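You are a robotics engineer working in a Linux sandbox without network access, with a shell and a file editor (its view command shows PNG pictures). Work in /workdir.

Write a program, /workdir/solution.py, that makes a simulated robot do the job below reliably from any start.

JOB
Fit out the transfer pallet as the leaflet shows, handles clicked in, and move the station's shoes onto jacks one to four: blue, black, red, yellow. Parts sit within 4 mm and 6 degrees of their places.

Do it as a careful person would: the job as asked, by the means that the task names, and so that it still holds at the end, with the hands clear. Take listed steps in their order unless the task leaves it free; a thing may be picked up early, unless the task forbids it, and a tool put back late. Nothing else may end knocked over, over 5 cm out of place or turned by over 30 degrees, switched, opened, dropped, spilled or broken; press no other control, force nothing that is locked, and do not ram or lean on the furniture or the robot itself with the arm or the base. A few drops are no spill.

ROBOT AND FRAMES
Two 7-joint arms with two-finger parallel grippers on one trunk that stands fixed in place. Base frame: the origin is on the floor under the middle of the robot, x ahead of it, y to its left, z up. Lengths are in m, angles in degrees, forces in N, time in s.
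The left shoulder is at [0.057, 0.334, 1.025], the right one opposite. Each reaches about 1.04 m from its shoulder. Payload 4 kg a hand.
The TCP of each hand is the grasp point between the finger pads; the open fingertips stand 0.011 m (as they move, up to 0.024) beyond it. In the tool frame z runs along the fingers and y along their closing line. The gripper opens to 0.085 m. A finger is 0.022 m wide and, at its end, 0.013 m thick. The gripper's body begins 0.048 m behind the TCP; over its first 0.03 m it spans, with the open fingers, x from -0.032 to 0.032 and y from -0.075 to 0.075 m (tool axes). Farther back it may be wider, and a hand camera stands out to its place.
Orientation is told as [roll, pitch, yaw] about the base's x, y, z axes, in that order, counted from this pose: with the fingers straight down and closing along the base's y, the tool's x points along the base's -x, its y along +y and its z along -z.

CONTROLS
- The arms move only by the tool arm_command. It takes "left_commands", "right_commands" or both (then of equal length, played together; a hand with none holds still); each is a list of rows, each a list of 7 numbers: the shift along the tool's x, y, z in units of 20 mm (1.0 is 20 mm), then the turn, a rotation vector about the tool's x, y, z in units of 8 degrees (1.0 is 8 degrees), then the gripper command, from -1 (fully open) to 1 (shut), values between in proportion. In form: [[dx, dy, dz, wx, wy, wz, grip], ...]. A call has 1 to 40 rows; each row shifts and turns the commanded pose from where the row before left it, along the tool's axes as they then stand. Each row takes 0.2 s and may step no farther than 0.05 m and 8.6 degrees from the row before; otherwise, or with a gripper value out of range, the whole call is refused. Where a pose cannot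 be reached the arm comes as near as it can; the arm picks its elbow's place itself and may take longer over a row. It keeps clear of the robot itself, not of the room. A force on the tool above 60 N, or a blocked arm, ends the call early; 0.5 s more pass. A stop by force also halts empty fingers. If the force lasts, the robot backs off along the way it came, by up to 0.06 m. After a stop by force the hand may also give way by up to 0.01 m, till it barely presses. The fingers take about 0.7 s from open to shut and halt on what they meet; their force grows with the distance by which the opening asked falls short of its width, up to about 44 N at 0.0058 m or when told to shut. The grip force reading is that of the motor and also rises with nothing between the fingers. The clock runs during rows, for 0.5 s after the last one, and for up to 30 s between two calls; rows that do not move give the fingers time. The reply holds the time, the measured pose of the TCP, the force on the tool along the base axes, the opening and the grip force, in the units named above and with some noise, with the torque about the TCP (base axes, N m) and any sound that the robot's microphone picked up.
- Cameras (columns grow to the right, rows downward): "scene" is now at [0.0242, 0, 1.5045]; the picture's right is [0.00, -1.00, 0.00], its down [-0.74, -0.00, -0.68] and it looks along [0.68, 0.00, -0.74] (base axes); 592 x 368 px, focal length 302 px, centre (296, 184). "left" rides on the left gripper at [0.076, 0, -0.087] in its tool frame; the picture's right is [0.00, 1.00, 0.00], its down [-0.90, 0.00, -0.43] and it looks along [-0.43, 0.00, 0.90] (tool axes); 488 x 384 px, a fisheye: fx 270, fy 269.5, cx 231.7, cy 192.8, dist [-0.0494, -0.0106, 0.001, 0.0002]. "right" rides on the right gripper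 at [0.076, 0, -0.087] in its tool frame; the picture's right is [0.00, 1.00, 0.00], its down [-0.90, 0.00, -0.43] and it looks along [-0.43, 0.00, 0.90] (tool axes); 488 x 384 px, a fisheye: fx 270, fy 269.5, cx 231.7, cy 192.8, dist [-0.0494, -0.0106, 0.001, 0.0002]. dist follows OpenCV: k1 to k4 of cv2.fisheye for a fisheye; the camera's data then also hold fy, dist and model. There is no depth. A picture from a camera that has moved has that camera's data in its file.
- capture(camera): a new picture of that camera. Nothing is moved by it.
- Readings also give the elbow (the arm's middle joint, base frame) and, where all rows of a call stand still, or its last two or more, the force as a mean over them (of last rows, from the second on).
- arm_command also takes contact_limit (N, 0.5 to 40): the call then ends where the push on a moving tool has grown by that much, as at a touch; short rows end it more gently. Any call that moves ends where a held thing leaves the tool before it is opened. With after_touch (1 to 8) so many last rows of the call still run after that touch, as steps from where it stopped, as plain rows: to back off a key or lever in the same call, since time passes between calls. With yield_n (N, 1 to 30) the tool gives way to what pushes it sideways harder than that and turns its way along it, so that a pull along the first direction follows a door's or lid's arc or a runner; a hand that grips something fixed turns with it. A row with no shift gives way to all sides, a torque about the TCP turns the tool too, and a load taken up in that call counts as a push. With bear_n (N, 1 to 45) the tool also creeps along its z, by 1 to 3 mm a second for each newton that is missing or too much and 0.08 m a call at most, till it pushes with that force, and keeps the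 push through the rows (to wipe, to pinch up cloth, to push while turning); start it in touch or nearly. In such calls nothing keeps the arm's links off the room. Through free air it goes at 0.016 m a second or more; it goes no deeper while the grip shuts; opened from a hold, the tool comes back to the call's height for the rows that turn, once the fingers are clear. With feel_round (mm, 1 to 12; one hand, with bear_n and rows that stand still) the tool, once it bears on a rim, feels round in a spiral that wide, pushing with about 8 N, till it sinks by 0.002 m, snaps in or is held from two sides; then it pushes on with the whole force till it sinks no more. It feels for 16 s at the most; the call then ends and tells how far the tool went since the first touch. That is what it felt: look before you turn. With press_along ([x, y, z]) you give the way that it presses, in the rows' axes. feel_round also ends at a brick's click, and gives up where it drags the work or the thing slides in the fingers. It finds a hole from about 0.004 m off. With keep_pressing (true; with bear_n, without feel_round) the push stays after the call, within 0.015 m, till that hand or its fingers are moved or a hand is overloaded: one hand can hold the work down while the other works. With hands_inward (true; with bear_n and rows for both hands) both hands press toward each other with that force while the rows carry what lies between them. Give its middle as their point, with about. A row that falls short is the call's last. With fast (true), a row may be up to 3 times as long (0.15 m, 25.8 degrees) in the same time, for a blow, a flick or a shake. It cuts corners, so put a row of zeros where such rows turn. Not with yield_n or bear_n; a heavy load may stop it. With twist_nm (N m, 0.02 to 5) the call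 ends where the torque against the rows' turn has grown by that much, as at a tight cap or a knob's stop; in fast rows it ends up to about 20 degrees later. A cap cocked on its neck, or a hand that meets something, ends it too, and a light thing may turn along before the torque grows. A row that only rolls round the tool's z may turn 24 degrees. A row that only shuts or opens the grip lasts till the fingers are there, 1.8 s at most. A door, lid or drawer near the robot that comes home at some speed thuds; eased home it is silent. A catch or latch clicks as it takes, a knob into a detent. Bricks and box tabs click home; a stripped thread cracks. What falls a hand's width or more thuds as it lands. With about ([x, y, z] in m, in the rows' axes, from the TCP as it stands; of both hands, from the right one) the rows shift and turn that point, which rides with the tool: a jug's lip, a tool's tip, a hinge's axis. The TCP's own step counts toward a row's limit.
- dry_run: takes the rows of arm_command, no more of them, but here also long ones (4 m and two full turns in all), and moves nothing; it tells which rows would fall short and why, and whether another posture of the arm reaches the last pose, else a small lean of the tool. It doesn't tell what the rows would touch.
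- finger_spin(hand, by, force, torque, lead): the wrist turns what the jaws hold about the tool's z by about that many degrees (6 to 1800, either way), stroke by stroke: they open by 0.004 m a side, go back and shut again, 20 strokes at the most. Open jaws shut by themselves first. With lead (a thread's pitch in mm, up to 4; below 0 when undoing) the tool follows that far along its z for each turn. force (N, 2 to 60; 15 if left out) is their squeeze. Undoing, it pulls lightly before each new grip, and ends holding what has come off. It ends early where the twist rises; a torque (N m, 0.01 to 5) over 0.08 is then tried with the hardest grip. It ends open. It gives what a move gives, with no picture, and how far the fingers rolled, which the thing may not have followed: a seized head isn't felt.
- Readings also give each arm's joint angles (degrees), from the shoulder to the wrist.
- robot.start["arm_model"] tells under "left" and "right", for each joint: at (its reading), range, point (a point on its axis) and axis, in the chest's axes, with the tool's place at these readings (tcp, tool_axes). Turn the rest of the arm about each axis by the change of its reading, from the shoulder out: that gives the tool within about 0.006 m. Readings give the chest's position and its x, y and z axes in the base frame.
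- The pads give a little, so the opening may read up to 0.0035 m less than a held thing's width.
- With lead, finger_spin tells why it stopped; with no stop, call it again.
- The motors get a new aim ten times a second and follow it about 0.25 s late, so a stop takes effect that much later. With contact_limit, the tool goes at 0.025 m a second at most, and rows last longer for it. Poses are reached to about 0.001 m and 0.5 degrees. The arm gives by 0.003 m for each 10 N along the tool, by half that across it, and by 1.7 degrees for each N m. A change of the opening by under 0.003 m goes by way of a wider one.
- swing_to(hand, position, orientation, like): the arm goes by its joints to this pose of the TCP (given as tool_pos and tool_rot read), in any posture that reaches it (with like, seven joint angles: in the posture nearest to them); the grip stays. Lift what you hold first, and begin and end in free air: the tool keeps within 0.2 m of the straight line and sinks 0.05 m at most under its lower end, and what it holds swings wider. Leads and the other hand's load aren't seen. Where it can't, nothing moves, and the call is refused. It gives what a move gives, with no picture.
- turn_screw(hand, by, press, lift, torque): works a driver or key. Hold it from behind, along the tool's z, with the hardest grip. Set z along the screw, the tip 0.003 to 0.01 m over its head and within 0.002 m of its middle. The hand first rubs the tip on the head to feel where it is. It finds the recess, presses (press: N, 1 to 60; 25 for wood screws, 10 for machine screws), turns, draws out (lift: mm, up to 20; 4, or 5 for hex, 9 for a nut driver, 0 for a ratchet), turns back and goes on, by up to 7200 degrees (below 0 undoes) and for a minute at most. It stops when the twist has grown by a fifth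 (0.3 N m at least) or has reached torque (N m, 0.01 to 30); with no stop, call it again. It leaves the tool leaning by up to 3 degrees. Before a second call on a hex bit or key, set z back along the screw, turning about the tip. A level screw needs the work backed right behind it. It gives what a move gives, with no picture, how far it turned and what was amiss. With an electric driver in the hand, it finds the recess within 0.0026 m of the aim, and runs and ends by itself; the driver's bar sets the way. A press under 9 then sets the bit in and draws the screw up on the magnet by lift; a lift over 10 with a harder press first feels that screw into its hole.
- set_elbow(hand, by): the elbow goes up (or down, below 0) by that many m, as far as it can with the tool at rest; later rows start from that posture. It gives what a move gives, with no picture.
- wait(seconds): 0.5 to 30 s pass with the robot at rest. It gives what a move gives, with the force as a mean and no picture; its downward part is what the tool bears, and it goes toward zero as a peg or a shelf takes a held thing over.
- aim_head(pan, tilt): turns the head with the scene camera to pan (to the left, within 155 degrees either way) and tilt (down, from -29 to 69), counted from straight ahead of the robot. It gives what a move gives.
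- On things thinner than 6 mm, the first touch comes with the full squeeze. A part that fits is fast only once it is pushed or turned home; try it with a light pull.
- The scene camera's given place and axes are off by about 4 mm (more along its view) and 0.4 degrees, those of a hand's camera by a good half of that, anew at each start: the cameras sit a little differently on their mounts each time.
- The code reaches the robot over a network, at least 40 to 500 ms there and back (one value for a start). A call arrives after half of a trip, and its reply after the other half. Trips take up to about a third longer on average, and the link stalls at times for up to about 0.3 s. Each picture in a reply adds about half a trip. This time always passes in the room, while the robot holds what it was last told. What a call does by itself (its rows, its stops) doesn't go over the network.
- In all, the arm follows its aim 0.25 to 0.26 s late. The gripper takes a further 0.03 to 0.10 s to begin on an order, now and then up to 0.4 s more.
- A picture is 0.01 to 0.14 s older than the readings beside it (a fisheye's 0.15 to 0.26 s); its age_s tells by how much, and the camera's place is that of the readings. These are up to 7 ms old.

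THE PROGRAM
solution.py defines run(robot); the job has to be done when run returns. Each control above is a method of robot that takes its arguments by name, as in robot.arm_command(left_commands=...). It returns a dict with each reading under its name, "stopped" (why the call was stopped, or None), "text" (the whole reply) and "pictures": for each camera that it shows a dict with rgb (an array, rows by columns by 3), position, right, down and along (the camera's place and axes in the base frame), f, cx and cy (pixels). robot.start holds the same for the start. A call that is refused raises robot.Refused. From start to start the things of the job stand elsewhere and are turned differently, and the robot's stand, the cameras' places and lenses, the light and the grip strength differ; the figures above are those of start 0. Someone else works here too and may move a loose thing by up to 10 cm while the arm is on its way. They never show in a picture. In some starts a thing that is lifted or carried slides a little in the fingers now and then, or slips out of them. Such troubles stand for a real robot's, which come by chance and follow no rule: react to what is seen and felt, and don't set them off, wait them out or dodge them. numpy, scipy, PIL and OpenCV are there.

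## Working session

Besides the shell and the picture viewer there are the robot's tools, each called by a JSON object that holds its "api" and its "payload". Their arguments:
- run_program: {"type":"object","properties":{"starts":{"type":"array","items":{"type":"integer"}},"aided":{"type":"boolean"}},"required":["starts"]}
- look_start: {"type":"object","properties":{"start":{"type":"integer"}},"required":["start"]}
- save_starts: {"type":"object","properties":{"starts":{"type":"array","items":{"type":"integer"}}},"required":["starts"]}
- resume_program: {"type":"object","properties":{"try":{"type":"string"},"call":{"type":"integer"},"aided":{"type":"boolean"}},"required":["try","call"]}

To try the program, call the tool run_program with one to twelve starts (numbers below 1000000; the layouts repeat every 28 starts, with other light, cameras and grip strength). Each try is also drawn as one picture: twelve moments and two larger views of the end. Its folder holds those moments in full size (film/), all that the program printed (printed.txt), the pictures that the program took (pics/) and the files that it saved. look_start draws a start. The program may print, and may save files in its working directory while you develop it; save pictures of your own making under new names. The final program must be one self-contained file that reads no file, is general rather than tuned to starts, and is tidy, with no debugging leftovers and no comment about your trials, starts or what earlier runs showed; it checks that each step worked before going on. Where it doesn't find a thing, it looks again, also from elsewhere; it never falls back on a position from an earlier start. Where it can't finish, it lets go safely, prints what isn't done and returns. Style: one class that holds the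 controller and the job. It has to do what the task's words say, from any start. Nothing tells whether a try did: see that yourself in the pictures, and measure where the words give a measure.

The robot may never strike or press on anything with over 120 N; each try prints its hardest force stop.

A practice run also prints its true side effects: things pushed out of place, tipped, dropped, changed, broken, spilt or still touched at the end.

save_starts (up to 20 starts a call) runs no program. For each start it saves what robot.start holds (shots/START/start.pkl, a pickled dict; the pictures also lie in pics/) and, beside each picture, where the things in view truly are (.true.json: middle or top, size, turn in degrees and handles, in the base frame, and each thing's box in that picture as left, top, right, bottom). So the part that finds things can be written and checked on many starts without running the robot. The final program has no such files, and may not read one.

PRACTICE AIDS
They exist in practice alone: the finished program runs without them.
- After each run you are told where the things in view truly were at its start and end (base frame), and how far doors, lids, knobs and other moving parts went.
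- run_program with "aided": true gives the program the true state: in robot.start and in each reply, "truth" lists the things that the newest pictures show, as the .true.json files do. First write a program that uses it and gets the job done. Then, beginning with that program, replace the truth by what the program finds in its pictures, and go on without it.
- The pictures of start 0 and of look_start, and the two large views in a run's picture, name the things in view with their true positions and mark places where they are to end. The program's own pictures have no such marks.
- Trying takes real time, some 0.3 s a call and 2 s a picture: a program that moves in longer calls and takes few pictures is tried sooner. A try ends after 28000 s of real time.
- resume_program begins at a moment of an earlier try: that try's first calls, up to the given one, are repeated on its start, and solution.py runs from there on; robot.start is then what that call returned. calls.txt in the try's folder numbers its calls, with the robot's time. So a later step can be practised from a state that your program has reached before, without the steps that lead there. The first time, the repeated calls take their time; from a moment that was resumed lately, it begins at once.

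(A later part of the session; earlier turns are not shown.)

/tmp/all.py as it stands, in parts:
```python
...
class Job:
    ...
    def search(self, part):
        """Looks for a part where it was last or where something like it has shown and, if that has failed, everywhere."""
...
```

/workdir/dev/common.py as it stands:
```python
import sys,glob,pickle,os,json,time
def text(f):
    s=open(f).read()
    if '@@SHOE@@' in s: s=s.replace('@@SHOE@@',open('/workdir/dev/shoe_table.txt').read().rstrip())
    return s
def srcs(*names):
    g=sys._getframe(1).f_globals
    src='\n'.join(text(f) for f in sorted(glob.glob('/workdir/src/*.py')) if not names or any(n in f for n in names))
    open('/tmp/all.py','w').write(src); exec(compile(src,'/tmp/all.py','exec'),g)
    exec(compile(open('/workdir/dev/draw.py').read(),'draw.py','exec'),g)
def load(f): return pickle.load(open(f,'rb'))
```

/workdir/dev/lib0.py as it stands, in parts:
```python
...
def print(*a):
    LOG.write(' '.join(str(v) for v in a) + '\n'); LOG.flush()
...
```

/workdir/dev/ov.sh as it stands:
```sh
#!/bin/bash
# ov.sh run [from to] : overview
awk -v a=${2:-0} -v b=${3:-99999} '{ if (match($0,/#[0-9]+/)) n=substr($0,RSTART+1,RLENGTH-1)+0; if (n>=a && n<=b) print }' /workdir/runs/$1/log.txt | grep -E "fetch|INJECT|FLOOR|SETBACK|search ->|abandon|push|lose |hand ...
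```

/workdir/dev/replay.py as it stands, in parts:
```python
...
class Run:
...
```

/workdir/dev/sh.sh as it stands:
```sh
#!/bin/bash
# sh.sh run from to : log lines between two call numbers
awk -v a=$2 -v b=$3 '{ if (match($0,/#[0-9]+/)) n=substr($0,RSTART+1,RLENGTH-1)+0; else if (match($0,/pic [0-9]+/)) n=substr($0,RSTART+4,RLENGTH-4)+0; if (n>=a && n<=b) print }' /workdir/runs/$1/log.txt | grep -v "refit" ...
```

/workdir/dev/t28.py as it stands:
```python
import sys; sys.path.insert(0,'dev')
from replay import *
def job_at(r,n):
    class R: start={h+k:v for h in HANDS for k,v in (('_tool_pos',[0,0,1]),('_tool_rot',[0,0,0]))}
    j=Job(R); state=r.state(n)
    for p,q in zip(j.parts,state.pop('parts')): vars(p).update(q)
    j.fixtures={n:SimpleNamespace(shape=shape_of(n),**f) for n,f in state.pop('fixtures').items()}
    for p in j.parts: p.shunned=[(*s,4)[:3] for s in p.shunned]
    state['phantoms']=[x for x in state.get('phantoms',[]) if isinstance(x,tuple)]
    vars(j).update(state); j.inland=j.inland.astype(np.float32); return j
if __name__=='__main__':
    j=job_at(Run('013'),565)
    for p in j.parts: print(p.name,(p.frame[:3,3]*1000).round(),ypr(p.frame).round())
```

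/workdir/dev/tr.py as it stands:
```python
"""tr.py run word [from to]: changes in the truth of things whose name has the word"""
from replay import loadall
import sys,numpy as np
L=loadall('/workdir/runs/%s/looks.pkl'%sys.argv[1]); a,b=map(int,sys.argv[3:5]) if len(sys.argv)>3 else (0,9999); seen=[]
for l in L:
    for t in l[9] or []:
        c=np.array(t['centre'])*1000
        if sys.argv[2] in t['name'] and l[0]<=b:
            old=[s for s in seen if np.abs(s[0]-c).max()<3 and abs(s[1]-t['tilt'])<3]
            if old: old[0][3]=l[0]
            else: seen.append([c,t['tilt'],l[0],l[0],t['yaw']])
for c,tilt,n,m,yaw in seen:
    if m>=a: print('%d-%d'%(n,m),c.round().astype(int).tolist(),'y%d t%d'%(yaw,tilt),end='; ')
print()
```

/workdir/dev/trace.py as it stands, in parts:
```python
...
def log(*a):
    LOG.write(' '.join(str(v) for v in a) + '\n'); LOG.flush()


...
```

```bash
cd /workdir/dev; cat t52.py; python3 t52.py 022 | cut -c1-170; ./sh.sh 022_start164 603 660 150 | grep -v "deliver"
```

```text
import re,glob,sys
for f in sorted(glob.glob('/workdir/runs/%s*/log.txt'%(sys.argv[1] if len(sys.argv)>1 else '020'))):
    L=open(f).read().split('\n'); out=None; fol=sl=grip=F=''
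    for l in L:
        m=re.search(r'(fetch \w+|hand_over).* at (\[.*?\]) z',l)
        if m: grip=m[2]
        m=re.search(r'grip force (\S+)',l)
        if m: F=m[1]
        m=re.search(r'#(\d+) t\d+ set_down cost \S+ (pallet|station) \[\S+ \S+ (78\d|79\d|80\d)\].* tilt (\d+)',l)
        if m: out='%s #%s F%s %s t%s'%(f.split('/')[-2][-3:],m[1],F[:2],grip,m[4]); went=''
        if out:
            m=re.search(r'follow \w+ pic \d+ (m\S+).* pads (\[.*)',l)
            if m and not went: fol=m[1]+' '+m[2].strip()
            m=re.search(r'sight_load -> hold vs grip \[.*?\](\[.*?\]) (T\S*.*)',l)
            if m and not went: sl=m[1]+' '+m[2].strip()
            m=re.search(r'first touch: (\[.*?\])',l)
            if m and not went: went=str([round(1000*x,1) for x in eval(m[1])])
            m=re.search(r'insert -> (\w)',l)
            if m: print(out,'|',fol,'|',sl,'|',went,m[1]); out=None
155 #743 F42 [-25 -1 56] t30 | m0.57 [1.8 0.1 1.1][0.1 2.8 -0.4] | [0.5 2.7 -0.8] T[1.4 -0.8 -0.5] y180 t1 | [0.6, 3.0, -15.5] T
155 #1102 F42 [-25 -1 56] t30 | m0.56 [-0.1 0.1 -0.1][0 -0.1 -0.1] | [0.6 0.2 -0.7] T[0.2 -1.4 3.8] y179 t1 |  T
158 #502 F36 [-20 -1 67] t40 | m0.80 [-0.9 -0.2 1.5][0.2 0.6 0.1] | [0.1 -3.5 -0.6] T[1 4.3 9.5] y90 t3 | [0.9, 1.9, -12.6] T
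158 #564 F35 [-28 -1 62] t30 | m0.58 [-0.1 -0.1 -0.2][0.1 -0.1 0] | [1 -0.1 -2.3] T[1.1 0 0] y179 t2 (5s) | [1.5, 2.8, -18.8] T
158 #606 F35 [-19 -1 68] t30 | m0.56 [0.4 -0.4 0.6][0.7 1 -0.1] | [0.2 0 -0.4] T[1.1 -0.6 1.4] y180 t1 (4s) | [-3.4, -2.5, -1.4] T
158 #654 F35 [-26 -1 56] t19 | m0.58 [-0.2 0.2 -0.3][-0.2 -0.3 -0.1] | [0.5 0.7 0.3] T[1.1 0.1 2.1] y-180 t1 (4s) | [0.2, 2.3, -18.9] T
158 #680 F35 [-28 -1 62] t30 | m0.52 [0.3 0 0.3][0.3 0.8 -0.3] | [1.1 2.7 -1.2] T[0.5 -1 2.5] y180 t2 (5s) | [-1.6, -0.7, -8.9] F
158 #693 F35 [-28 -1 62] t26 | m0.53 [-0.1 -0.1 -0.1][0.1 -0.2 0] | [1.6 4.3 -1.4] T[0.1 -1.1 2.1] y180 t1 (4s) | [0.4, 2.5, -21.0] T
158 #734 F34 [-26 -1 56] t20 | m0.58 [-0.1 -0.1 -0.3][0.2 -0.2 0] | [1.2 0.3 0.4] T[1.3 0.8 2.9] y-180 t2 | [1.5, 2.2, -18.1] T
158 #760 F34 [-28 -1 62] t30 | m0.55 [0.5 0.1 0.7][0.2 1.3 -0.4] | [-0.1 1.4 0.4] T[0.8 -1 0] y-179 t1 (4s) | [-0.1, 0.9, -18.4] T
158 #946 F35 [-87 2 64] t30 | m0.71 [-0.8 0.8 -0.1][-0.8 -0.3 -0.1] | [0.4 0.3 -0.2] T[-4.7 -1.3 3.1] y-180 t2 (4s) | [-0.9, -3.2, -6.5] F
158 #977 F35 [-87 2 64] t25 | m0.71 [3.1 0.1 -0.6][0.4 0.4 0.5] | [-2.4 -4.8 0.6] T[-2.5 -0.8 3] y180 t1 | [-1.4, 0.9, -16.9] T
158 #1129 F35 [-25 0 56] t30 | m0.56 [-0.1 -0.2 -0.1][0.4 -0.1 0] | [0.6 0.5 -0.5] T[0 0.7 2.8] y-180 t3 | [-0.8, 3.2, -19.0] T
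158 #1182 F35 [-25 -1 56] t30 | m0.48 [-0.1 0 -0.2][0 0 0] | [0.7 0 -1.9] T[-0.1 -2.1 0.6] y179 t0 |  T
163 #98 F30 [-28 -1 62] t27 | m0.54 [0.3 -0.3 0.3][0.7 0.9 -0.2] | [0.2 3.4 0.1] T[2.1 0.4 -2.1] y-180 t2 (6s) | [-0.7, -0.5, -17.5] T
163 #629 F30 [-28 -1 62] t30 | m0.46 [-0.1 0.2 -0.1][-0.1 -0.2 -0.2] | [-0.1 -0.1 0.2] T[0.8 0.7 -1.1] y-179 t1 |  T
163 #655 F31 [-25 -1 56] t30 | m0.47 [-0.2 -0.2 -0.3][0.2 -0.2 0] | [1.4 -0.1 -3.1] T[-0.1 -1.8 -0.1] y178 t1 (3s) |  T
163 #681 F30 [-25 -1 56] t30 | m0.48 [0.2 0 0.4][0 0.6 -0.1] | [1.6 0.1 -2.5] T[0.9 -2.2 -1] y178 t1 (4s) | [-1.0, -0.8, -17.5] T
163 #708 F31 [-28 -1 62] t30 | m0.55 [0.1 -0.1 0.3][0.3 0.2 -0.1] | [0.8 0 -1.1] T[0 -0.3 0.8] y180 t0 (3s) |  T
163 #774 F31 [-91 2 70] t32 | m0.76 [-0.7 -0.1 0.7][0.1 -1.1 0] | [-4.4 -14.5 -3.1] T[1.2 -0.1 2.9] y180 t1 |  T
163 #803 F31 [-25 0 56] t31 | m0.55 [0.1 -0.2 0.1][0.2 0 0] | [1.2 -0.6 -1.8] T[1.3 -1.5 1] y178 t0 |  T
163 #841 F31 [-25 -1 56] t30 | m0.50 [0.1 0.1 0.3][0 0.4 -0.2] | [-0.4 0 0.8] T[1 -0.1 0.3] y-179 t0 | [-0.6, -1.1, 0.2] T
163 #896 F32 [-25 -1 56] t30 | m0.49 [0.2 0.3 0.3][0.1 1 -0.5] | [0.2 -0.3 -0.8] T[0.5 -0.4 -0.1] y179 t1 | [3.8, 0.8, -0.9] T
164 #146 F22 [-26 -1 56] t19 | m0.58 [0.2 0.2 0.2][-0.3 0.4 0] | [0.1 1.4 0] T[0.7 1.5 -0.7] y-180 t1 |  T
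164 #529 F22 [-13 0 56] t29 | m0.54 [0.8 -0.3 1.6][0.4 1.4 0] | [-0.2 3.4 1.2] T[0.9 1.3 3.3] y179 t3 | [-0.6, 1.0, -18.2] T
164 #593 F22 [-25 0 56] t31 | m0.54 [0.7 0 0.9][-0.3 1.6 0.3] | [0.6 1.3 -0.8] T[-0.4 -1 0.3] y179 t1 |  T
164 #619 F23 [-25 -1 56] t30 | m0.56 [1.2 -0.1 1.1][0.3 1.6 -0.3] | [0.7 1.7 -0.7] T[0.6 0.5 0.4] y180 t0 (4s) | [0.4, -0.2, -17.4] T
164 #646 F22 [-25 0 56] t31 | m0.56 [0.1 0.5 0][-0.8 0.3 0.1] | [1.1 -0.2 -1.6] T[1.1 -2.1 1.3] y179 t1 (3s) | [1.3, -3.2, -0.4] T
164 #780 F23 [-17 -1 62] t20 | m0.67 [0 0 0][0 -0.1 0] | [1.2 0.4 0.4] T[1.1 -0.3 3.7] y-179 t1 (3s) | [0.9, -5.4, 0.5] F
164 #957 F22 [-31 -2 68] t20 | m0.64 [0.1 0 0][0 0.2 0] | [0.1 0 -0.2] T[1.9 -0.7 2.7] y-180 t1 | [-0.4, 0.3, -9.4] T
164 #1009 F22 [-28 -1 62] t30 | m0.57 [0.1 -0.1 0][0.2 0.2 -0.1] | [-0.4 0.2 0.7] T[0.8 -1.2 3.3] y-179 t1 | [2.0, -5.1, -1.3] F
164 #1031 F22 [-28 -1 62] t19 | m0.83 [0.1 0 2.7][-0.1 0.1 0] | [0.1 -0.7 -0.1] T[-0.8 -3.2 1.7] y-89 t1 | [-0.7, -1.6, -12.6] T
164 #1148 F22 [-25 -1 56] t30 | m0.52 [-0.1 0.2 -0.3][0 0.2 -0.3] | [-0.1 0 -0.4] T[0.1 1.5 2.8] y-179 t1 |  T
164 #1173 F22 [-16 -1 63] t41 | m0.59 [0 0.1 0.1][-0.1 0.1 0] | [-0.1 -0.3 -0.4] T[0.6 -1.7 0] y179 t0 |  T
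165 #463 F27 [-83 2 57] t30 | m0.74 [-0.4 0 0.4][-0.2 -0.7 -0.1] | [-0.5 -0.8 -0.8] T[-1 0.4 2.3] y-180 t1 (3s) |  T
165 #659 F27 [-28 -1 62] t29 | m0.61 [-0.1 0 -0.2][0 0.2 -0.1] | [0 0.6 0] T[-0.1 0.1 3.4] y180 t1 |  T
165 #685 F27 [-25 0 56] t31 | m0.61 [0.2 -0.1 0.5][0.2 0.5 0.1] | [0.5 0.1 -0.5] T[-0.6 -1.6 1.3] y180 t1 |  T
165 #710 F27 [-25 0 56] t31 | m0.54 [-0.1 -0.3 -0.2][0.4 0.1 0.1] | [0.9 -0.4 -1.9] T[-0.1 -1.5 0] y178 t1 |  T
165 #736 F27 [-25 0 56] t29 | m0.55 [-0.1 0 -0.2][0 -0.4 0] | [0.8 1.4 -0.9] T[-0.6 -1.9 0.5] y180 t1 (4s) |  T
165 #761 F28 [-16 -1 63] t40 | m0.58 [0 0 0][0.1 -0.1 0] | [-0.9 0.4 1.3] T[1.3 -1.2 -1.1] y180 t1 (4s) | [2.8, -2.6, -18.8] T
166 #353 F25 [-20 -1 67] t40 | m0.61 [0.5 -0.4 0.4][0.7 1.5 -0.2] | [0.7 1.7 0.1] T[-0.3 -0.4 -0.3] y-179 t1 | [0.9, 1.5, -19.2] T
166 #379 F25 [-28 -1 62] t30 | m0.60 [0.4 -1.5 1.1][1.4 1.3 0] | [1.5 1.2 0.4] T[0 2.3 1.1] y-179 t3 | [-8.1, -2.8, -2.9] F
166 #410 F25 [-28 -1 62] t26 | m0.65 [0.5 0.3 0.6][-0.4 0.8 0] | [-1.9 4.3 -2.1] T[0.4 0.1 0.8] y180 t1 | [0.1, 0.5, -18.4] T
166 #509 F26 [-20 -1 67] t40 | m0.61 [0.1 -0.1 0.2][0.2 0.4 0] | [1.2 0.1 -1.4] T[-0.8 -1.2 2.1] y179 t1 |  T
166 #559 F25 [-20 -1 67] t40 | m0.62 [0.4 -0.1 0.6][0.3 0.9 -0.2] | [0.6 0.1 -0.6] T[-0.8 -0.2 0.7] y179 t1 |  T
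166 #671 F25 [-13 -1 56] t27 | m0.41 [0.1 0.1 0.3][0.1 0.3 -0.2] | [1 3.3 -0.9] T[0.1 0.1 3.5] y179 t3 | [2.0, 1.0, -19.7] T
166 #803 F25 [-26 -1 56] t14 | m0.59 [0.7 0.4 1][-0.5 1.2 -0.1] | [0 6.9 -0.3] T[0 0.9 3.3] y-180 t4 |  T
166 #828 F25 [-13 -1 56] t26 | m0.51 [0.1 -0.9 0.5][1.2 0.4 0.1] | [1.9 4.2 -0.3] T[1.4 -0.6 4] y-180 t0 | [-0.4, -1.8, -19.1] T
166 #855 F25 [-25 0 56] t30 | m0.59 [0 -0.4 0][0.7 -0.2 0] | [-0.2 0.3 0.2] T[-0.6 -0.6 2.6] y-180 t0 |  T
181 #307 F22 [-20 -1 67] t38 | m0.54 [0 0 0.1][0.1 0.2 -0.1] | [1.1 2.4 -0.8] T[1.3 -0.3 -0.1] y180 t0 (4s) |  T
181 #333 F22 [-25 0 56] t29 | m0.63 [0.1 -0.6 0][1 0.1 0] | [2 1.8 1.5] T[0 1.5 -0.7] y-179 t3 (4s) | [0.7, -0.3, -19.3] T
181 #545 F22 [-26 -1 56] t20 | m0.59 [-0.4 0.3 -1.1][-0.5 -0.9 0] | [-0.1 0.1 -0.3] T[0.5 -0.8 3.1] y-180 t1 (5s) | [0.9, 2.5, -9.0] F
181 #579 F22 [-26 -1 56] t11 | m0.63 [-0.1 0 -0.2][-0.1 -0.2 0] | [-1.3 8.9 -1.4] T[1.3 0.2 0.4] y-180 t1 (3s) |  T
181 #605 F23 [-16 -1 63] t40 | m0.61 [0 0 0][0 -0.1 0] | [-0.8 0.2 0.5] T[-0.7 -0.1 -0.1] y-180 t0 (3s) |  T
#603 t1128 fetch black [817 367 785][0 0 0] cost 5.5 left at [-25 -1 56] z [0.5 0 -0.9] y [0.1 -1 0] w 43 o 68 tilt 30 az 3 str 0.2
track black pic 608 m0.75 l0.91 c0.8 base [0.4 -0.5 0][0 0 0.5] T[-0.1 0.8 -0.2] y-179 t0
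follow black pic 612 m0.59 l0.63 c0.5 pads [0 -0.5 0][0 0 0.5] 
follow black pic 616 m0.53 l0.55 c0.5 pads [0 -0.9 0][0 0 0.9] 
#616 attach -> grip force 23.0 width 44.3 bar 0.44 
follow black pic 619 m0.58 l0.53 c0.5 pads [0.9 0 0.6][0.2 1 -0.2] 
#619 sight_load -> [-0.7 0.8 -0.9][0.3 0.1 -0.6] T[0.3 -0.1 2] y-178 t0 (3s)
#619 t1153 set_down cost 4.9 station [817 104 786][0 0 0] tilt 30 az 3 str 0.1
follow black pic 622 m0.56 l0.51 c0.5 pads [1.2 -0.1 1.1][0.3 1.6 -0.3] 
#622 sight_load -> [-0.1 0.7 0.6][0.7 1.7 -0.7] T[0.6 0.5 0.4] y180 t0 (4s)
#623 left n30 STOP [781.1 104.9 878.9] F[-0.3 0 -1.7] w44.0 3
#624 the left tool went since the first touch: [0.0004, -0.0002, -0.0174] / stopped in row 1 (left hand): it sank and bears again, or is held from two
#624 left n1 STOP [781.2 103.8 863.5] F[1.3 -0.7 -0.2] w43.5 
#626 insert -> True [-1.3 0.4 1.8][-0.7 0.5 0] (15s)
#630 t1175 fetch black [817 104 785][0 0 0] cost 1.6 right at [-25 0 56] z [0.5 0.1 -0.9] y [0.1 -1 -0.1] w 44 o 68 tilt 31 az 16 str 0.5
track black pic 635 m0.78 l0.89 c0.9 base [0.5 -0.6 0][0 0 -0.6] T[0.3 0.2 0.4] y179 t0
follow black pic 639 m0.61 l0.59 c0.5 pads [0 -0.8 0][0 0 0.7] 
follow black pic 643 m0.48 l0.51 c0.5 pads [0 -1.8 0][0 0 1.7] 
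#643 attach -> grip force 22.3 width 43.1 bar 0.42 (4s)
follow black pic 646 m0.56 l0.52 c0.5 pads [0.3 0 0.4][0 0.7 0.1] 
#646 sight_load -> [1.2 1.5 1.7][1.1 -0.2 -1.6] T[1.9 -2.1 1.8] y-180 t1 (4s)
#646 t1200 set_down cost 0.2 pallet [817 -152 799][0 0 0] tilt 31 az 13 str 0.1
follow black pic 649 m0.56 l0.51 c0.5 pads [0.1 0.5 0][-0.8 0.3 0.1] 
#649 sight_load -> [1.2 1.5 1.7][1.1 -0.2 -1.6] T[1.1 -2.1 1.3] y179 t1 (3s)
#650 right n31 STOP [778 -152.5 893.9] F[-0.8 -0.6 -2.4] w43.1 3
#651 the right tool went since the first touch: [0.0013, -0.0032, -0.0004]
#653 insert -> True [2.3 0.2 -0.6][0.4 0.4 -0.1] (58s)
#657 t1235 fetch red [844 435 765][-8 -31 1] cost 12.6 left at [-36 -2 48] z [-0.3 0 -0.9] y [0.1 -1 0] w 43 o 68 tilt 11 az -9 str 0.2
```

```bash
cd /workdir/dev; ./ov.sh 022_start155 | grep -v "set_down c[0-3]\.\|press" | cut -c1-112
```

```text
#54 fetch handle [593 -380 744][90 0 0] c0.5 right at [-5 0 36] w 14 o 40 tilt 15 az -90 s0.4
#80 fetch handle [592 -255 744][-90 0 0] c5.5 right at [9 0 41] w 14 o 40 tilt 45 az 90 s0.1
#94 set_down c4.1 pallet [760 -49 749][180 0 0] tilt 45 az -0 s1.1
#95 lose handle [734 -60 836][152 -15 -25]
SETBACK the handle has left the right hand
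#110 search -> handle|  (51s)
#138 search -> | [726 -72 748][133 -1 -63] (63s)
#138 fetch handle [726 -72 748][133 -1 -63] c87.3 left at [-16 -3 53] w 16 o 32 tilt 36 az -64 s0.1
#138 push handle [-61 -35 0] c2.9 at [714 -90 771] right tilt 5 az 90 s0.3
#144 lose handle [683 -96 748][133 -1 -63]
#159 search -> handle|  (42s)
#187 search -> handle|  (116s)
#202 search -> handle|  (67s)
#230 search -> handle|  (93s)
#230 fetch post [551 275 740][-65 0 0] c1.9 left at [7 0 40] w 35 o 60 tilt 45 az -65 s0.5
#256 fetch post [554 170 740][-90 0 0] c0.5 right at [-5 0 30] w 35 o 60 tilt 15 az 90 s0.1
#273 lose post [581 130 874][-100 -2 -1]
SETBACK the post has left the right hand
#289 search -> handle| [549 200 748][94 0 -76] (62s)
#289 fetch post [536 -92 740][75 0 0] c0.6 right at [3 0 37] w 35 o 60 tilt 15 az 75 s0.2
#314 fetch post [630 73 740][98 0 0] c5.1 right at [0 -5 27] w 67 o 85 tilt 15 az 8 s0.1
#327 lose post [630 71 769][99 0 0]
SETBACK the post has left the right hand
#342 search -> | [646 70 746][90 0 -55] (56s)
#342 fetch handle [614 -135 802][-64 -13 -140] c9.8 right at [40 13 33] w 10 o 36 tilt 14 az -86 s0.0
#354 lose handle [616 -133 805][-65 -13 -143]
SETBACK the right hand did not shut on the handle
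#370 search -> handle|  (52s)
#400 search -> handle|  (107s)
#414 search -> handle|  (57s)
#442 search -> handle|  (86s)
#442 fetch post [549 200 748][94 0 -76] c7.0 right at [0 7 37] w 67 o 85 tilt 31 az 4 s0.3
#456 set_down c7.1 None [630 -520 740] tilt 47 az 90 s1.3
#457 lose post [631 -491 874][3 -4 -4]
SETBACK the post has left the right hand
#472 search -> handle| [635 -394 752][-147 27 -59] (56s)
#472 fetch post [635 -394 752][-147 27 -59] c9.4 right at [0 1 42] w 67 o 85 tilt 50 az 98 s1.5
SETBACK the right hand did not get where it was sent
#479 fetch post [635 -394 752][-147 27 -59] c9.9 right at [0 5 36] w 67 o 85 tilt 39 az 84 s0.0
#493 set_down c5.5 None [630 -520 740] tilt 29 az 87 s0.7
#501 fetch post [630 -520 740] c5.2 right at [3 0 37] w 35 o 60 tilt 15 az 0 s0.0
#524 fetch post [646 70 746][90 0 -55] c13.2 right at [0 2 42] w 67 o 85 tilt 10 az -1 s0.1
#539 hand_over c11.8 at [5 0 27] w 18 o 44
#568 hand_over c7.3 at [1 0 44] w 35 o 61
#604 fetch rest [524 -4 740][-64 0 0] c0.4 right at [0 5 67] w 12 o 40 tilt 15 az 26 s0.0
#628 fetch rest [551 -192 740][-54 0 0] c0.3 right at [0 0 66] w 12 o 40 tilt 0 az -107 s0.0
#650 fetch rest [633 -227 740][-1 0 0] c0.7 right at [0 3 74] w 12 o 40 tilt 15 az 89 s0.3
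#673 fetch rest [542 -251 740][103 0 0] c0.3 right at [0 5 67] w 12 o 40 tilt 15 az -167 s0.0
#696 fetch blue [816 229 785][-2 0 3] c3.7 left at [-20 -1 67] w 41 o 68 tilt 40 az 5 s0.9
#713 lose blue [817 128 890][0 1 2]
SETBACK the blue has left the left hand
#728 search -> | [778 246 770][22 -10 -66] (27s)
#728 fetch black [817 52 784] c4.4 left at [-25 -1 56] w 43 o 68 tilt 30 az 3 s0.1
#754 lose black [818 315 785]
#754 lose blue [778 246 770][22 -10 -66]
#769 lose red [770 383 768][3 -31 1]
#769 search -> | [773 240 770][22 6 -86] (31s)
#769 fetch handle [604 -154 746][-65 -13 -73] c10.1 left at [40 10 23] w 10 o 20 tilt 34 az 6 s0.2
#780 lose handle [602 -152 745][-66 -14 -72]
SETBACK the left hand did not shut on the handle
#797 search -> handle|  (59s)
#826 search -> handle|  (70s)
#841 search -> handle|  (58s)
#869 search -> handle|  (72s)
#869 fetch blue [773 240 770][22 6 -86] c14.2 left at [-98 -1 67] w 37 o 64 tilt 24 az 30 s0.2
#886 lose blue [773 243 914][22 6 -84]
SETBACK the blue has left the left hand
#901 search -> handle| [781 259 763][41 5 -80] (41s)
#901 fetch blue [781 259 763][41 5 -80] c91.7 left at [-129 19 68] w 31 o 56 tilt 33 az 57 s0.3
#901 push blue [-10 39 0] c9.6 at [678 210 793] left tilt 25 az 30 s0.0
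#907 lose blue [773 286 763][41 5 -80]
#922 search -> | [769 248 768][23 3 -85] (26s)
#922 fetch handle [697 -110 747][115 12 -75] c87.5 right at [19 -3 53] w 15 o 24 tilt 24 az -73 s0.4
#922 push handle [-18 -68 0] c10.3 at [651 -62 745] left tilt 15 az -90 s0.0
#928 lose handle [684 -158 747][115 12 -75]
#943 search -> | [682 -188 755][90 -1 -96] (30s)
#943 fetch handle [682 -188 755][90 -1 -96] c31.8 left at [40 -2 22] w 10 o 36 tilt 51 az 0 s0.5
#959 hand_over c15.4 at [-17 -3 54] w 15 o 41
#968 hand_over c24.5 at [-21 -10 54] w 15 o 41
#978 hand_over c20.4 at [-16 -3 54] w 15 o 41
#1006 hand_over c8.5 at [-2 0 51] w 14 o 40
#1054 fetch blue [769 248 768][23 3 -85] c12.0 left at [-91 11 67] w 39 o 64 tilt 27 az 34 s0.5
#1070 hand_over c7.2 at [-29 -1 62] w 43 o 69
#1072 lose blue [766 243 912][27 11 -86]
SETBACK the blue has left the left hand
#1087 search -> | [779 254 762][38 4 -81] (32s)
#1087 fetch yellow [816 146 785][0 1 3] c5.3 left at [-25 -1 56] w 43 o 68 tilt 30 az 9 s0.1
#1102 set_down c5.0 station [816 51 785] tilt 30 az 2 s0.1
#1116 fetch blue [779 254 762][38 4 -81] c13.4 left at [-94 4 67] w 38 o 52 tilt 37 az 50 s0.2
#1131 hand_over c6.7 at [-27 1 47] w 43 o 69
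#1132 lose blue [776 253 912][39 5 -80]
SETBACK the blue has left the left hand
#1147 search -> | [772 255 761][38 4 -79] (23s)
#1147 fetch blue [772 255 761][38 4 -79] c14.0 left at [-91 11 67] w 39 o 56 tilt 28 az 59 s0.3
#1163 lose blue [771 254 870][39 13 -77]
SETBACK the blue has left the left hand
#1178 search -> | [771 254 761][34 4 -78] (18s)
#1178 fetch blue [771 254 761][34 4 -78] c13.6 left at [-94 5 67] w 39 o 64 tilt 28 az 57 s0.4
#1193 hand_over c9.1 at [-27 1 47] w 43 o 69
#1195 lose blue [780 255 925][34 4 -78]
SETBACK the blue has left the left hand
#1210 search -> | [784 262 762][43 5 -80] (22s)
VERDICT han 1/0/0 han 1/0/0 pos 0/0/0 pos 1/0/0 pos 1/0/0 pos 1/0/0 res 1/0/0 res 1/0/0 res 0/1/0 res 1/0/0 blu 
END calls 1211 2685 real 4147 cpu 1067
```

```bash
cd /workdir/dev; cat > t56.py <<'E'
import re,glob,sys
rows=[]
for f in sorted(glob.glob('/workdir/runs/01[3-9]*/log.txt')+glob.glob('/workdir/runs/02*/log.txt')):
    L=open(f).read().split('\n'); cur=None; name=None
    def close(res):
        global cur
        if cur: cur['res']=res; rows.append(cur)
        cur=None
    pend=None
    for l in L:
        m=re.search(r'#(\d+) t\d+ fetch (\w+) (\[.*?\])(\[.*?\]) cost \S+ (\w+) at (\[.*?\]) z (\[.*?\]) y (\[.*?\]) w (\d+)',l)
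        if m:
            close('ok'); name=m[2]; pend=dict(run=f.split('/')[-2].replace('_start','/'),n=m[1],name=name,at=m[6],z=m[7],y=m[8],w=int(m[9]),pose=m[4],ev='')
        m=re.search(r'#(\d+) t\d+ hand_over cost \S+ at (\[.*?\]) z (\[.*?\]) y (\[.*?\]) w (\d+)',l)
        if m: pend=dict(run=f.split('/')[-2].replace('_start','/'),n=m[1],name=name,at=m[2],z=m[3],y=m[4],w=int(m[5]),pose='HO',ev='')
        m=re.search(r'grip force (\S+) width (\S+)',l)
        if m and pend: close('ok'); cur=pend; pend=None; cur['F']=float(m[1]); cur['W']=float(m[2])
        if cur:
            if 'INJECT' in l: close('inj')
            elif 'has left' in l: close('LEFT')
            elif 'UNSURE' in l and 'U' not in cur['ev']: cur['ev']+='U'
            elif 'abandon' in l: close('aband')
    close('ok')
if __name__=='__main__':
    import collections
    def kind(r):
        at=[int(x) for x in r['at'][1:-1].split()]; y=[float(x) for x in r['y'][1:-1].split()]
        if r['name'] in('blue','black','red','yellow'):
            return 'shoe '+('fore-z' if at[0]<-60 and abs(y[2])>0.6 else 'fore-y' if at[0]<-60 else 'cone' if at[2]<35 else 'waist' if abs(y[2])<0.3 else 'other')
        return r['name']+' w%d'%(round(r['w']/5)*5)
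    C=collections.defaultdict(collections.Counter)
    for r in rows: C[kind(r)][r['res']+r['ev']]+=1
    for k in sorted(C): print(k,dict(C[k]))
    for r in rows:
        if kind(r) in sys.argv[1:]: print(r['run'],r['n'],r['name'],r['pose'],r['at'],'z',r['z'],'y',r['y'],r['w'],r['F'],r['W'],r['res'],r['ev'])
E
python3 t56.py "shoe fore-z" "shoe fore-y" "post w65"
```

```text
handle w10 {'ok': 4}
handle w15 {'ok': 90, 'okU': 4, 'inj': 5, 'LEFT': 3, 'abandU': 1, 'injU': 1}
post w20 {'ok': 3}
post w30 {'ok': 2}
post w35 {'aband': 2, 'ok': 117, 'LEFT': 8, 'okU': 1, 'inj': 4}
post w65 {'ok': 7, 'LEFT': 3}
rest w10 {'ok': 73, 'LEFT': 2, 'inj': 1}
rest w30 {'ok': 26, 'LEFT': 1}
shoe cone {'ok': 6, 'LEFT': 1, 'okU': 3, 'injU': 1}
shoe fore-y {'ok': 8, 'okU': 15, 'LEFT': 3, 'LEFTU': 1}
shoe fore-z {'ok': 19, 'LEFT': 4, 'okU': 4, 'LEFTU': 3}
shoe other {'ok': 4, 'okU': 1}
shoe waist {'ok': 134, 'LEFT': 7, 'okU': 29, 'abandU': 1, 'LEFTU': 2, 'inj': 14, 'injU': 2}
017/27 76 red [179 5 79] [-101 -17 66] z [-0.3 -1 0] y [0 0 -1] 40 20.6 40.8 ok 
017/27 117 red [179 4 78] [-99 -10 66] z [-0.3 -1 0] y [0 0 -1] 40 20.7 41.0 ok 
017/27 158 red [179 4 78] [-90 -17 62] z [-0.3 -1 0] y [0 0 -1] 48 20.5 41.7 ok 
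017/27 277 red [170 4 78] [-102 -23 67] z [-0.3 -1 0] y [0 0 -1] 39 20.1 41.8 ok 
017/9 310 red [-179 5 77] [-101 -17 66] z [-0.3 -1 0] y [0 0 -1] 40 38.7 40.7 ok 
017/9 351 red [-178 4 78] [-99 -10 66] z [-0.3 -1 0] y [0 0 -1] 40 37.9 41.2 ok 
017/9 392 red [180 4 78] [-90 -17 62] z [-0.3 -1 0] y [0 0 -1] 48 37.2 42.9 ok 
017/9 511 red [174 2 78] [-103 -19 66] z [-0.3 -0.9 0] y [0 0 -1] 40 39.4 41.1 ok 
018/112 383 red [43 4 -78] [-95 5 66] z [0.3 1 -0.1] y [0 -0.1 -1] 39 35.2 39.0 ok 
018/123 782 black HO [-87 2 64] z [0.5 0 -0.9] y [0 1 0] 66 38.0 63.9 ok 
018/125 629 blue [3 -1 -22] [-83 2 57] z [0.5 0 -0.9] y [0 -1 0] 66 20.1 63.7 ok U
018/125 848 yellow [0 0 0] [-90 2 70] z [0.5 0 -0.9] y [0 -1 0] 66 19.8 64.0 LEFT 
018/125 878 yellow [-1 0 0] [-83 2 57] z [0.5 0 -0.9] y [0 -1 0] 66 19.7 63.6 LEFT 
018/128 183 post [-86 0 0] [0 5 27] z [0 0.3 -1] y [-1 0 0] 67 19.7 67.5 ok 
018/128 418 blue [3 -1 -21] [-83 2 57] z [0.5 0 -0.9] y [0 -1 0] 66 19.8 64.0 ok 
018/128 470 red [118 5 79] [-101 -15 70] z [-0.3 -1 0.1] y [0 0.1 1] 41 18.0 43.1 ok 
018/128 538 red HO [-90 2 70] z [0.5 0 -0.9] y [0 1 0] 66 19.3 63.3 ok U
018/128 618 red HO [-89 2 63] z [0.3 0 -1] y [0 -1 0] 66 19.6 64.1 ok U
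018/128 714 red HO [-90 2 71] z [0.7 0 -0.7] y [0 -1 0] 66 20.1 63.2 ok U
018/128 814 red HO [-91 2 70] z [0.3 0 -1] y [0 -1 0] 66 19.5 63.6 ok U
018/128 945 blue HO [-90 2 70] z [0.5 0 -0.9] y [0 -1 0] 66 19.7 63.5 ok U
018/128 1027 blue HO [-87 2 64] z [0.5 0 -0.9] y [0 -1 0] 66 19.8 63.8 ok U
018/128 1109 red [-90 3 72] [-91 -7 67] z [0.5 -0.9 0] y [0 0 1] 39 19.1 41.5 ok 
018/133 481 blue HO [-87 2 56] z [0.3 0 -1] y [0 -1 0] 66 21.7 63.7 ok U
018/133 573 blue HO [-87 2 56] z [0.3 0 -1] y [0 -1 0] 66 22.2 63.4 ok U
018/133 653 blue HO [-90 2 70] z [0.5 0 -0.9] y [0 -1 0] 66 21.7 63.4 ok U
018/133 834 blue HO [-85 2 66] z [0.7 0 -0.7] y [0 1 0] 66 21.3 63.7 ok U
018/134 448 red [-168 5 78] [-98 -1 65] z [-0.5 -0.9 0] y [0 0 -1] 42 41.7 40.7 LEFT 
018/134 480 red [144 5 78] [-96 -16 66] z [0 -1 0] y [0 0 -1] 39 41.3 40.8 ok 
018/134 540 red HO [-90 2 71] z [0.7 0 -0.7] y [0 1 0] 66 41.6 63.1 ok 
019/118 281 black [0 0 0] [-62 1 58] z [0.5 0 -0.9] y [0 -1 0] 63 22.7 62.2 ok 
019/118 326 black [0 0 0] [-92 2 62] z [0.5 0 -0.9] y [0 -1 0] 66 22.1 63.1 ok 
020/141 322 post [-44 -11 -69] [0 -3 44] z [0 1 0] y [1 0 0] 67 30.6 68.2 ok 
020/141 1028 yellow [40 -2 175] [-94 3 70] z [0.5 0 0.9] y [0 -1 0] 63 30.4 60.9 LEFT U
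020/142 228 post [-117 0 0] [0 -5 27] z [0 -0.3 -1] y [1 0 0] 67 28.4 67.6 ok 
020/142 506 red [105 14 -80] [-97 5 66] z [-0.3 0.9 0] y [0 0 -1] 39 28.9 41.7 ok 
020/142 531 red [0 5 -78] [-90 19 66] z [0.3 0.9 0] y [0 0 -1] 40 28.0 41.2 ok 
020/144 519 red [-17 4 -77] [-91 11 67] z [0.5 0.9 0] y [0 0 -1] 39 30.8 41.2 ok 
020/144 722 red [-132 -3 -79] [-105 -17 68] z [-0.6 0.8 0] y [0 0 -1] 35 29.9 34.4 ok U
020/146 460 red HO [-83 2 57] z [0.5 0 -0.9] y [0 -1 0] 66 35.0 63.6 ok 
020/147 614 post [-58 0 -77] [0 3 45] z [0 1 0.3] y [1 0 0] 67 23.2 67.8 LEFT 
020/147 644 post [-59 -1 -77] [0 3 46] z [0 0.9 0.5] y [-1 0 0] 67 22.7 67.5 ok 
020/150 503 red [-128 5 89] [-96 -1 67] z [0 -1 0] y [0 0 -1] 39 43.0 40.1 ok 
020/153 613 red [127 12 -79] [-140 1 68] z [-0.2 1 0] y [0 0 1] 31 39.0 24.6 LEFT U
020/153 644 red [100 7 -109] [-98 12 66] z [-0.2 1 0] y [0 0 1] 39 38.7 40.5 ok 
020/153 714 red [2 -13 83] [-97 5 67] z [0.2 -1 0] y [0 0 1] 38 37.8 37.9 ok 
022/155 314 post [98 0 0] [0 -5 27] z [0 -0.3 -1] y [-1 0 0] 67 42.5 68.0 LEFT 
022/155 442 post [94 0 -76] [0 7 37] z [0 0.7 -0.7] y [-1 0 0] 67 41.6 68.0 LEFT 
022/155 479 post [-147 27 -59] [0 5 36] z [0 0.5 -0.9] y [1 0 0] 67 42.4 69.3 ok 
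022/155 524 post [90 0 -55] [0 2 42] z [0 0.7 -0.7] y [-1 0 0] 67 42.2 68.0 ok 
022/155 869 blue [22 6 -86] [-98 -1 67] z [0.5 0.9 0] y [0 0 -1] 37 42.2 36.9 LEFT U
022/155 1054 blue [23 3 -85] [-91 11 67] z [0.5 0.9 0] y [0 0 1] 39 42.0 40.8 LEFT 
022/155 1116 blue [38 4 -81] [-94 4 67] z [0.6 0.8 0] y [0 0 1] 38 42.2 39.3 LEFT 
022/155 1147 blue [38 4 -79] [-91 11 67] z [0.5 0.9 0] y [0 0 -1] 39 42.2 41.7 LEFT U
022/155 1178 blue [34 4 -78] [-94 5 67] z [0.5 0.9 0] y [0 0 1] 39 42.5 37.5 LEFT 
022/158 807 yellow [18 -2 -96] [-91 11 67] z [0.5 0.9 0] y [0 0 -1] 39 35.5 40.4 ok U
022/158 919 blue HO [-87 2 64] z [0.5 0 -0.9] y [0 1 0] 66 35.0 63.5 ok 
022/158 1042 black [8 -37 1] [-91 2 70] z [0.3 0 -0.9] y [0 -1 0] 66 35.6 63.2 LEFT 
022/163 461 post HO [0 -1 42] z [0 -0.3 -1] y [-1 0 0] 67 31.4 67.7 ok 
022/163 734 red HO [-91 2 70] z [0.3 0 -0.9] y [0 -1 0] 66 31.7 63.6 ok U
022/164 472 blue [-25 -42 26] [-90 2 63] z [0.2 0 -1] y [0 -1 0] 66 22.8 64.1 ok U
022/164 673 red HO [-87 2 64] z [0.5 0 -0.9] y [0 -1 0] 66 22.7 64.0 ok U
022/164 889 black HO [-94 3 76] z [0.5 0 -0.9] y [0 1 0] 64 21.9 60.7 ok U
022/165 436 blue HO [-83 2 57] z [0.5 0 -0.9] y [0 -1 0] 66 27.4 63.6 ok 
022/166 703 red [-166 16 -111] [-95 -1 66] z [-0.3 0.9 0] y [0 0 1] 39 25.0 38.6 ok U
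022/181 387 red [114 9 -80] [-99 11 66] z [-0.3 0.9 0] y [0 0 1] 39 22.8 41.2 ok 
022/181 489 red [-50 5 90] [-95 -1 67] z [0.3 -0.9 0] y [0 0 1] 38 23.4 38.6 ok U
```

```bash
cd /workdir/dev; ./sh.sh 022_start155 869 887 150 | grep -v "deliver"; ./sh.sh 022_start155 1054 1073 150 | grep -v "deliver"; ./sh.sh 022_start155 1116 1133 150 | grep -v "deliver"; ./sh.sh 022_start155 1147 1164 150 | grep -v "deliver"; python3 replay.py 022_start155 1059 1067 1070 1087
```

```text
#869 search -> handle|  (72s)
#869 t1931 fetch blue [773 240 770][22 6 -86] cost 14.2 left at [-98 -1 67] z [0.5 0.9 0] y [0 0 -1] w 37 o 64 tilt 24 az 30 str 0.2
track blue pic 874 m0.72 l0.86 c1.2 base [-0.9 0.1 0.2][0.7 0.2 0.1] T[-0.9 -0.4 2.7] y-158 t87
follow blue pic 878 m0.69 l0.76 c1.3 base [0.4 -0.3 -0.4][0.4 0 -0.2] T[-0.5 -0.7 2.2] y-158 t87
follow blue pic 882 m0.66 l0.74 c1.3 base [-0.4 0.5 0.2][0.7 0.3 0.1] T[-0.8 0.8 2.4] y-157 t86
#882 attach -> grip force 42.2 width 36.9 bar 0.55 
follow blue pic 885 m0.39 l0.55 c1.2 pads [-0.3 0.5 2][0.6 -0.3 -1] 
#885 sight_load -> [-0.1 0 0.4][0.8 -0.3 0.6] T[4 -2.8 14] y-154 t79 UNSURE 
#885 t1984 inspect blue
#886 stopped in row 7 (left hand): the held thing left the tool; the commanded pose is now the measured one
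#886 t1986 lose blue [773 243 914][22 6 -84]
SETBACK the blue has left the left hand
#886 t1986 search blue
#1054 press -> True (10s)
#1054 t2386 fetch blue [769 248 768][23 3 -85] cost 12.0 left at [-91 11 67] z [0.5 0.9 0] y [0 0 1] w 39 o 64 tilt 27 az 34 str 0.5
track blue pic 1059 m0.62 l0.75 c0.8 base [-4.7 -3.2 4.6][-1.6 2.4 0.9] T[-5 -2.2 3.3] y-155 t85
follow blue pic 1063 m0.40 l0.49 c0.5 base [-0.1 0.5 -1.6][-1.1 0.7 0.2] T[-5.2 -1.7 1.7] y-155 t85
follow blue pic 1067 m0.36 l0.49 c0.4 base [0.6 0.2 -0.3][0.6 0 -0.2] T[-4.5 -1.5 1.4] y-155 t85
#1067 attach -> grip force 42.0 width 40.8 bar 0.28 
follow blue pic 1070 m0.28 l0.34 c0.4 pads [-0.3 -0.2 0.6][0.1 -0.5 -0.8] 
#1070 sight_load -> [0.6 0.6 1.5][-0.2 -0.5 -0.9] T[-1.8 -3 9.8] y-153 t84 
#1070 t2423 hand_over cost 7.2 at [-29 -1 62] z [0.2 0.1 -1] y [0.1 -1 -0.1] w 43 o 69
#1071 stopped in row 7 (left hand): the arm was blocked; the commanded pose is now the measured one
#1071 left n30 STOP [644 259.2 842.4] F[-2.7 1.9 -6.1] w32.6 
#1071 t2428 unwind left [11.1, 42.9, -5.7, 86.0, 27.5, 44.3, 121.5]
#1072 stopped in row 7 (left hand): the held thing left the tool; the commanded pose is now the measured one
#1072 t2430 lose blue [766 243 912][27 11 -86]
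SETBACK the blue has left the left hand
#1072 t2430 search blue
#1116 t2506 fetch blue [779 254 762][38 4 -81] cost 13.4 left at [-94 4 67] z [0.6 0.8 0] y [0 0 1] w 38 o 52 tilt 37 az 50 str 0.2
track blue pic 1120 m0.58 l0.72 c0.5 base [-3.1 -0.7 2.5][0.9 1.3 0.3] T[-3.1 -0.9 1.1] y-141 t79
follow blue pic 1124 m0.38 l0.45 c0.4 base [-0.2 -1.3 1][0.4 -0.2 0] T[-3.3 -2.3 2.1] y-141 t79
follow blue pic 1128 m0.38 l0.40 c0.4 base [-1.4 1.2 -0.1][0.4 -0.1 -0.3] T[-3.7 -1.1 2.1] y-142 t79
#1128 attach -> grip force 42.2 width 39.3 bar 0.26 
follow blue pic 1131 m0.35 l0.37 c0.4 pads [-1 0.2 2.2][-0.6 2.2 -0.9] 
#1131 sight_load -> [-0.7 0.9 2.3][-1 1.8 0.2] T[0 -1.8 7.1] y-139 t77 
#1131 t2533 hand_over cost 6.7 at [-27 1 47] z [0.2 0.1 -1] y [0.1 -1 -0.1] w 43 o 69
#1132 stopped in row 7 (left hand): the held thing left the tool; the commanded pose is now the measured one
#1132 t2538 lose blue [776 253 912][39 5 -80]
SETBACK the blue has left the left hand
#1132 t2538 search blue
#1147 search -> | [772 255 761][38 4 -79] (23s)
#1147 t2562 fetch blue [772 255 761][38 4 -79] cost 14.0 left at [-91 11 67] z [0.5 0.9 0] y [0 0 -1] w 39 o 56 tilt 28 az 59 str 0.3
track blue pic 1151 m0.71 l0.85 c1.2 base [-0.2 0.2 1.7][1.2 0.4 0.3] T[-0.7 -0.3 1.9] y-141 t78
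follow blue pic 1155 m0.65 l0.74 c1.2 base [0.7 -0.3 0.1][0.7 0.8 -0.4] T[0 -0.6 2.1] y-141 t78
follow blue pic 1159 m0.73 l0.88 c1.2 base [-0.8 0.2 -0.3][0.1 0.2 -0.8] T[-0.9 -0.3 1.7] y-142 t78
#1159 attach -> grip force 42.2 width 41.7 bar 0.55 
follow blue pic 1162 m0.68 l0.81 c1.2 pads [-0.6 -0.3 5][0.5 -8.9 -0.6] 
#1162 sight_load -> [-2 -1.4 5.6][0.7 -9.2 0.4] T[0.1 -1.5 1.3] y-140 t78 UNSURE 
#1162 t2601 inspect blue
#1163 stopped in row 6 (left hand): the held thing left the tool; the commanded pose is now the measured one
#1163 t2603 lose blue [771 254 870][39 13 -77]
SETBACK the blue has left the left hand
#1163 t2603 search blue
```

View /workdir/view/a.png

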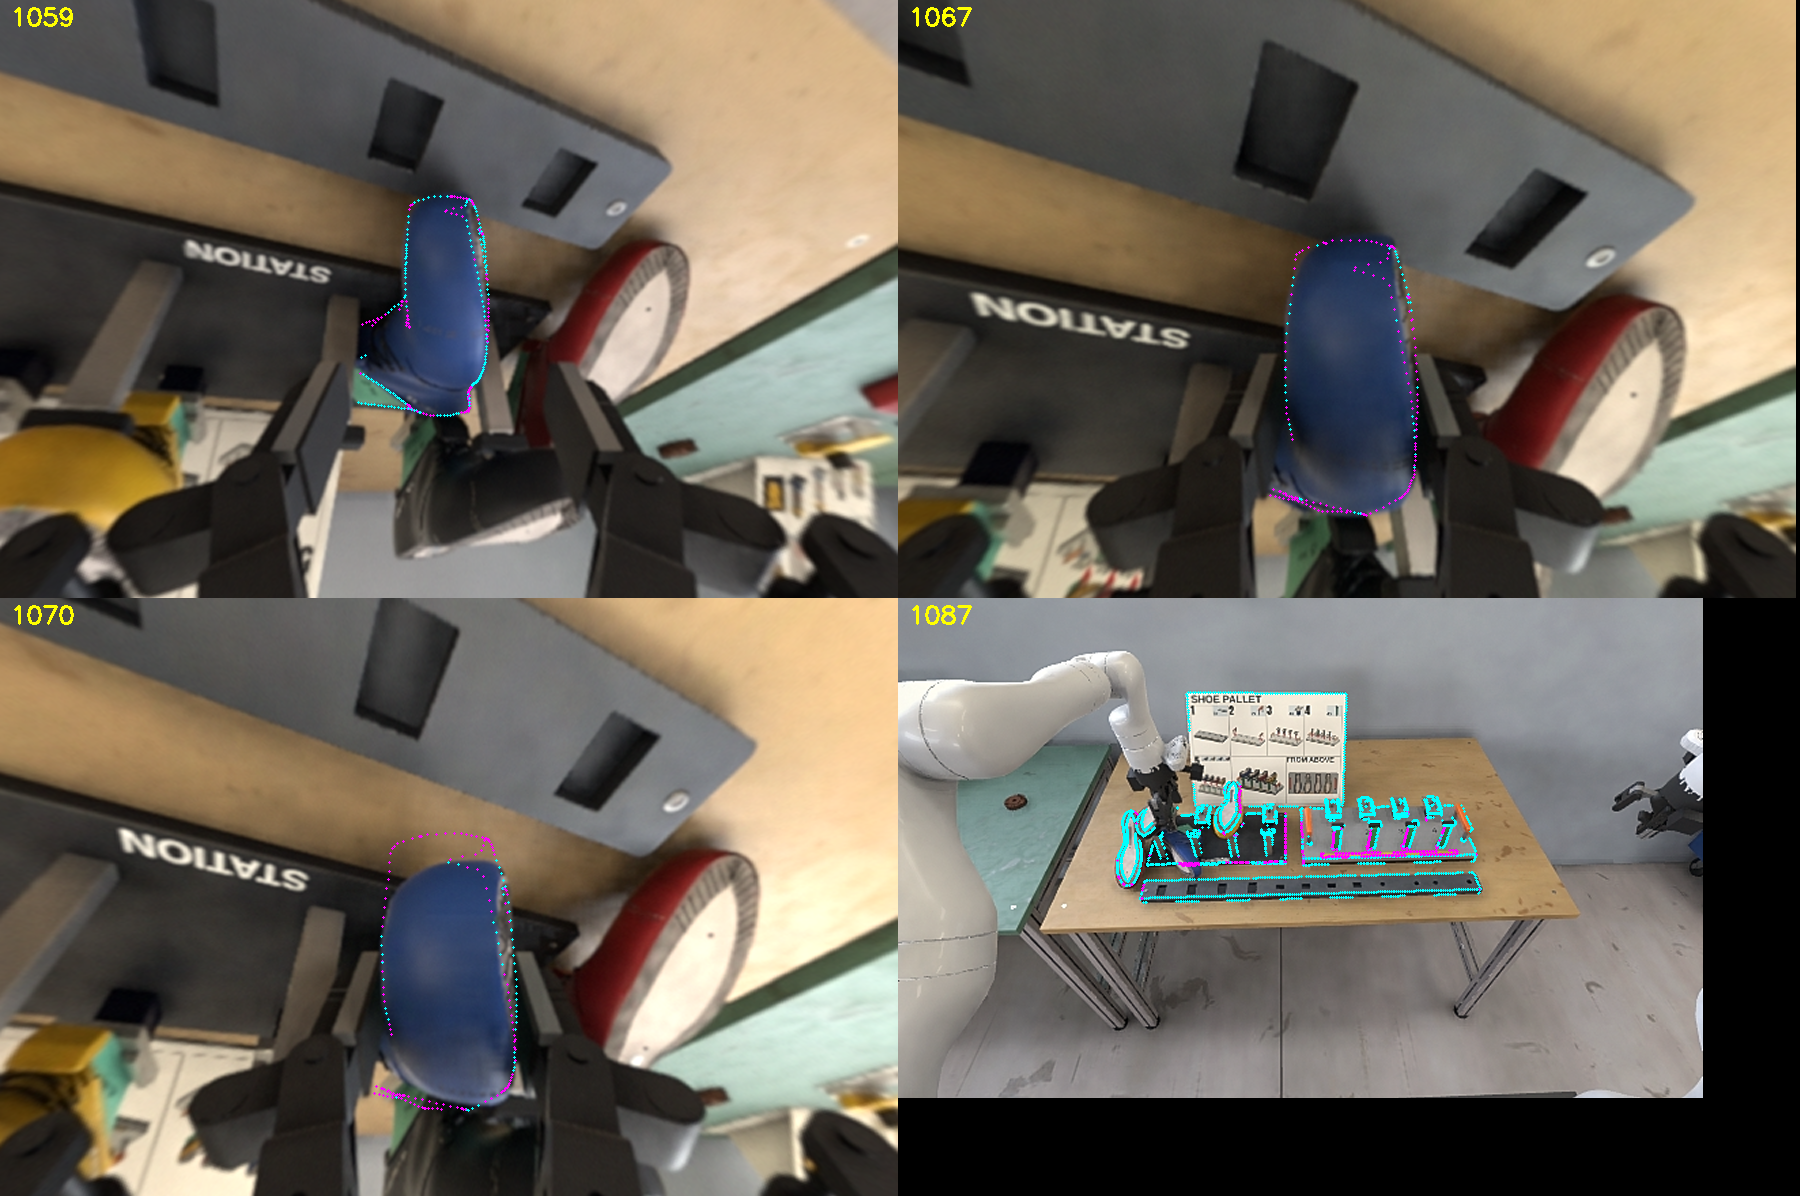

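```bash
cd /workdir/dev; cat t40.py; python3 tr.py 022_start155 handle 90 960 | head -20; python3 - <<'E'
from replay import *
r=Run('022_start155'); print([n for n in r.looks if 95<n<232])
E
python3 replay.py 022_start155 148 151 154 157
```

```text
"""t40.py run state view... : replays locate"""
from t28 import *
import time
r=Run(sys.argv[1]); j=job_at(r,int(sys.argv[2])); a,b=map(int,sys.argv[3:5])
views=[r.view(n) for n in r.looks if a<=n<=b]
G=Job.locate.__globals__
def sh(f): return '%s%s'%((f[:3,3]*1000).round().astype(int),ypr(f).round().astype(int))
fn=G['find_near']
def find_near2(v,shape,seed,paint,bench):
    T=time.time(); f=fn(v,shape,seed,paint,bench); print('  seed',paint,(seed*1000).round(),len(v),'->',sh(f),'%.0fs'%(time.time()-T)); return f
G['find_near']=find_near2
ad=Job.adopt
def adopt(s,views,kind,shape,frame,bar):
    ok=ad(s,views,kind,shape,frame,bar); print('  adopt',kind,sh(frame),bar,ok); return ok
Job.adopt=adopt
pl=Job.plausible
def plausible(s,shape,frame):
    ok=pl(s,shape,frame)
    if not ok: print('  implausible',sh(frame))
    return ok
Job.plausible=plausible
print([p.name for p in j.parts if p.frame is None]); j.locate(views); print([p.name for p in j.parts if p.frame is None])
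print({(t['name'],*t['centre'],t['yaw'],t['tilt']) for v in views for t in v.truth or [] if 'shoe' in t['name']})
4-91 [593, -255, 774] y0 t0; 80-959 [760, -442, 781] y90 t0; 94-94 [594, -254, 803] y0 t0; 99-138 [707, -89, 771] y-118 t90; 148-922 [667, -118, 770] y-3 t113; 932-956 [649, -188, 760] y0 t116; 959-959 [651, -187, 790] y0 t117; 
[99, 102, 105, 108, 110, 113, 116, 119, 122, 125, 129, 132, 135, 138, 148, 151, 154, 157, 159, 162, 165, 168, 171, 174, 178, 181, 184, 187, 191, 194, 197, 200, 202, 205, 208, 211, 214, 217, 221, 224, 227, 230]
```

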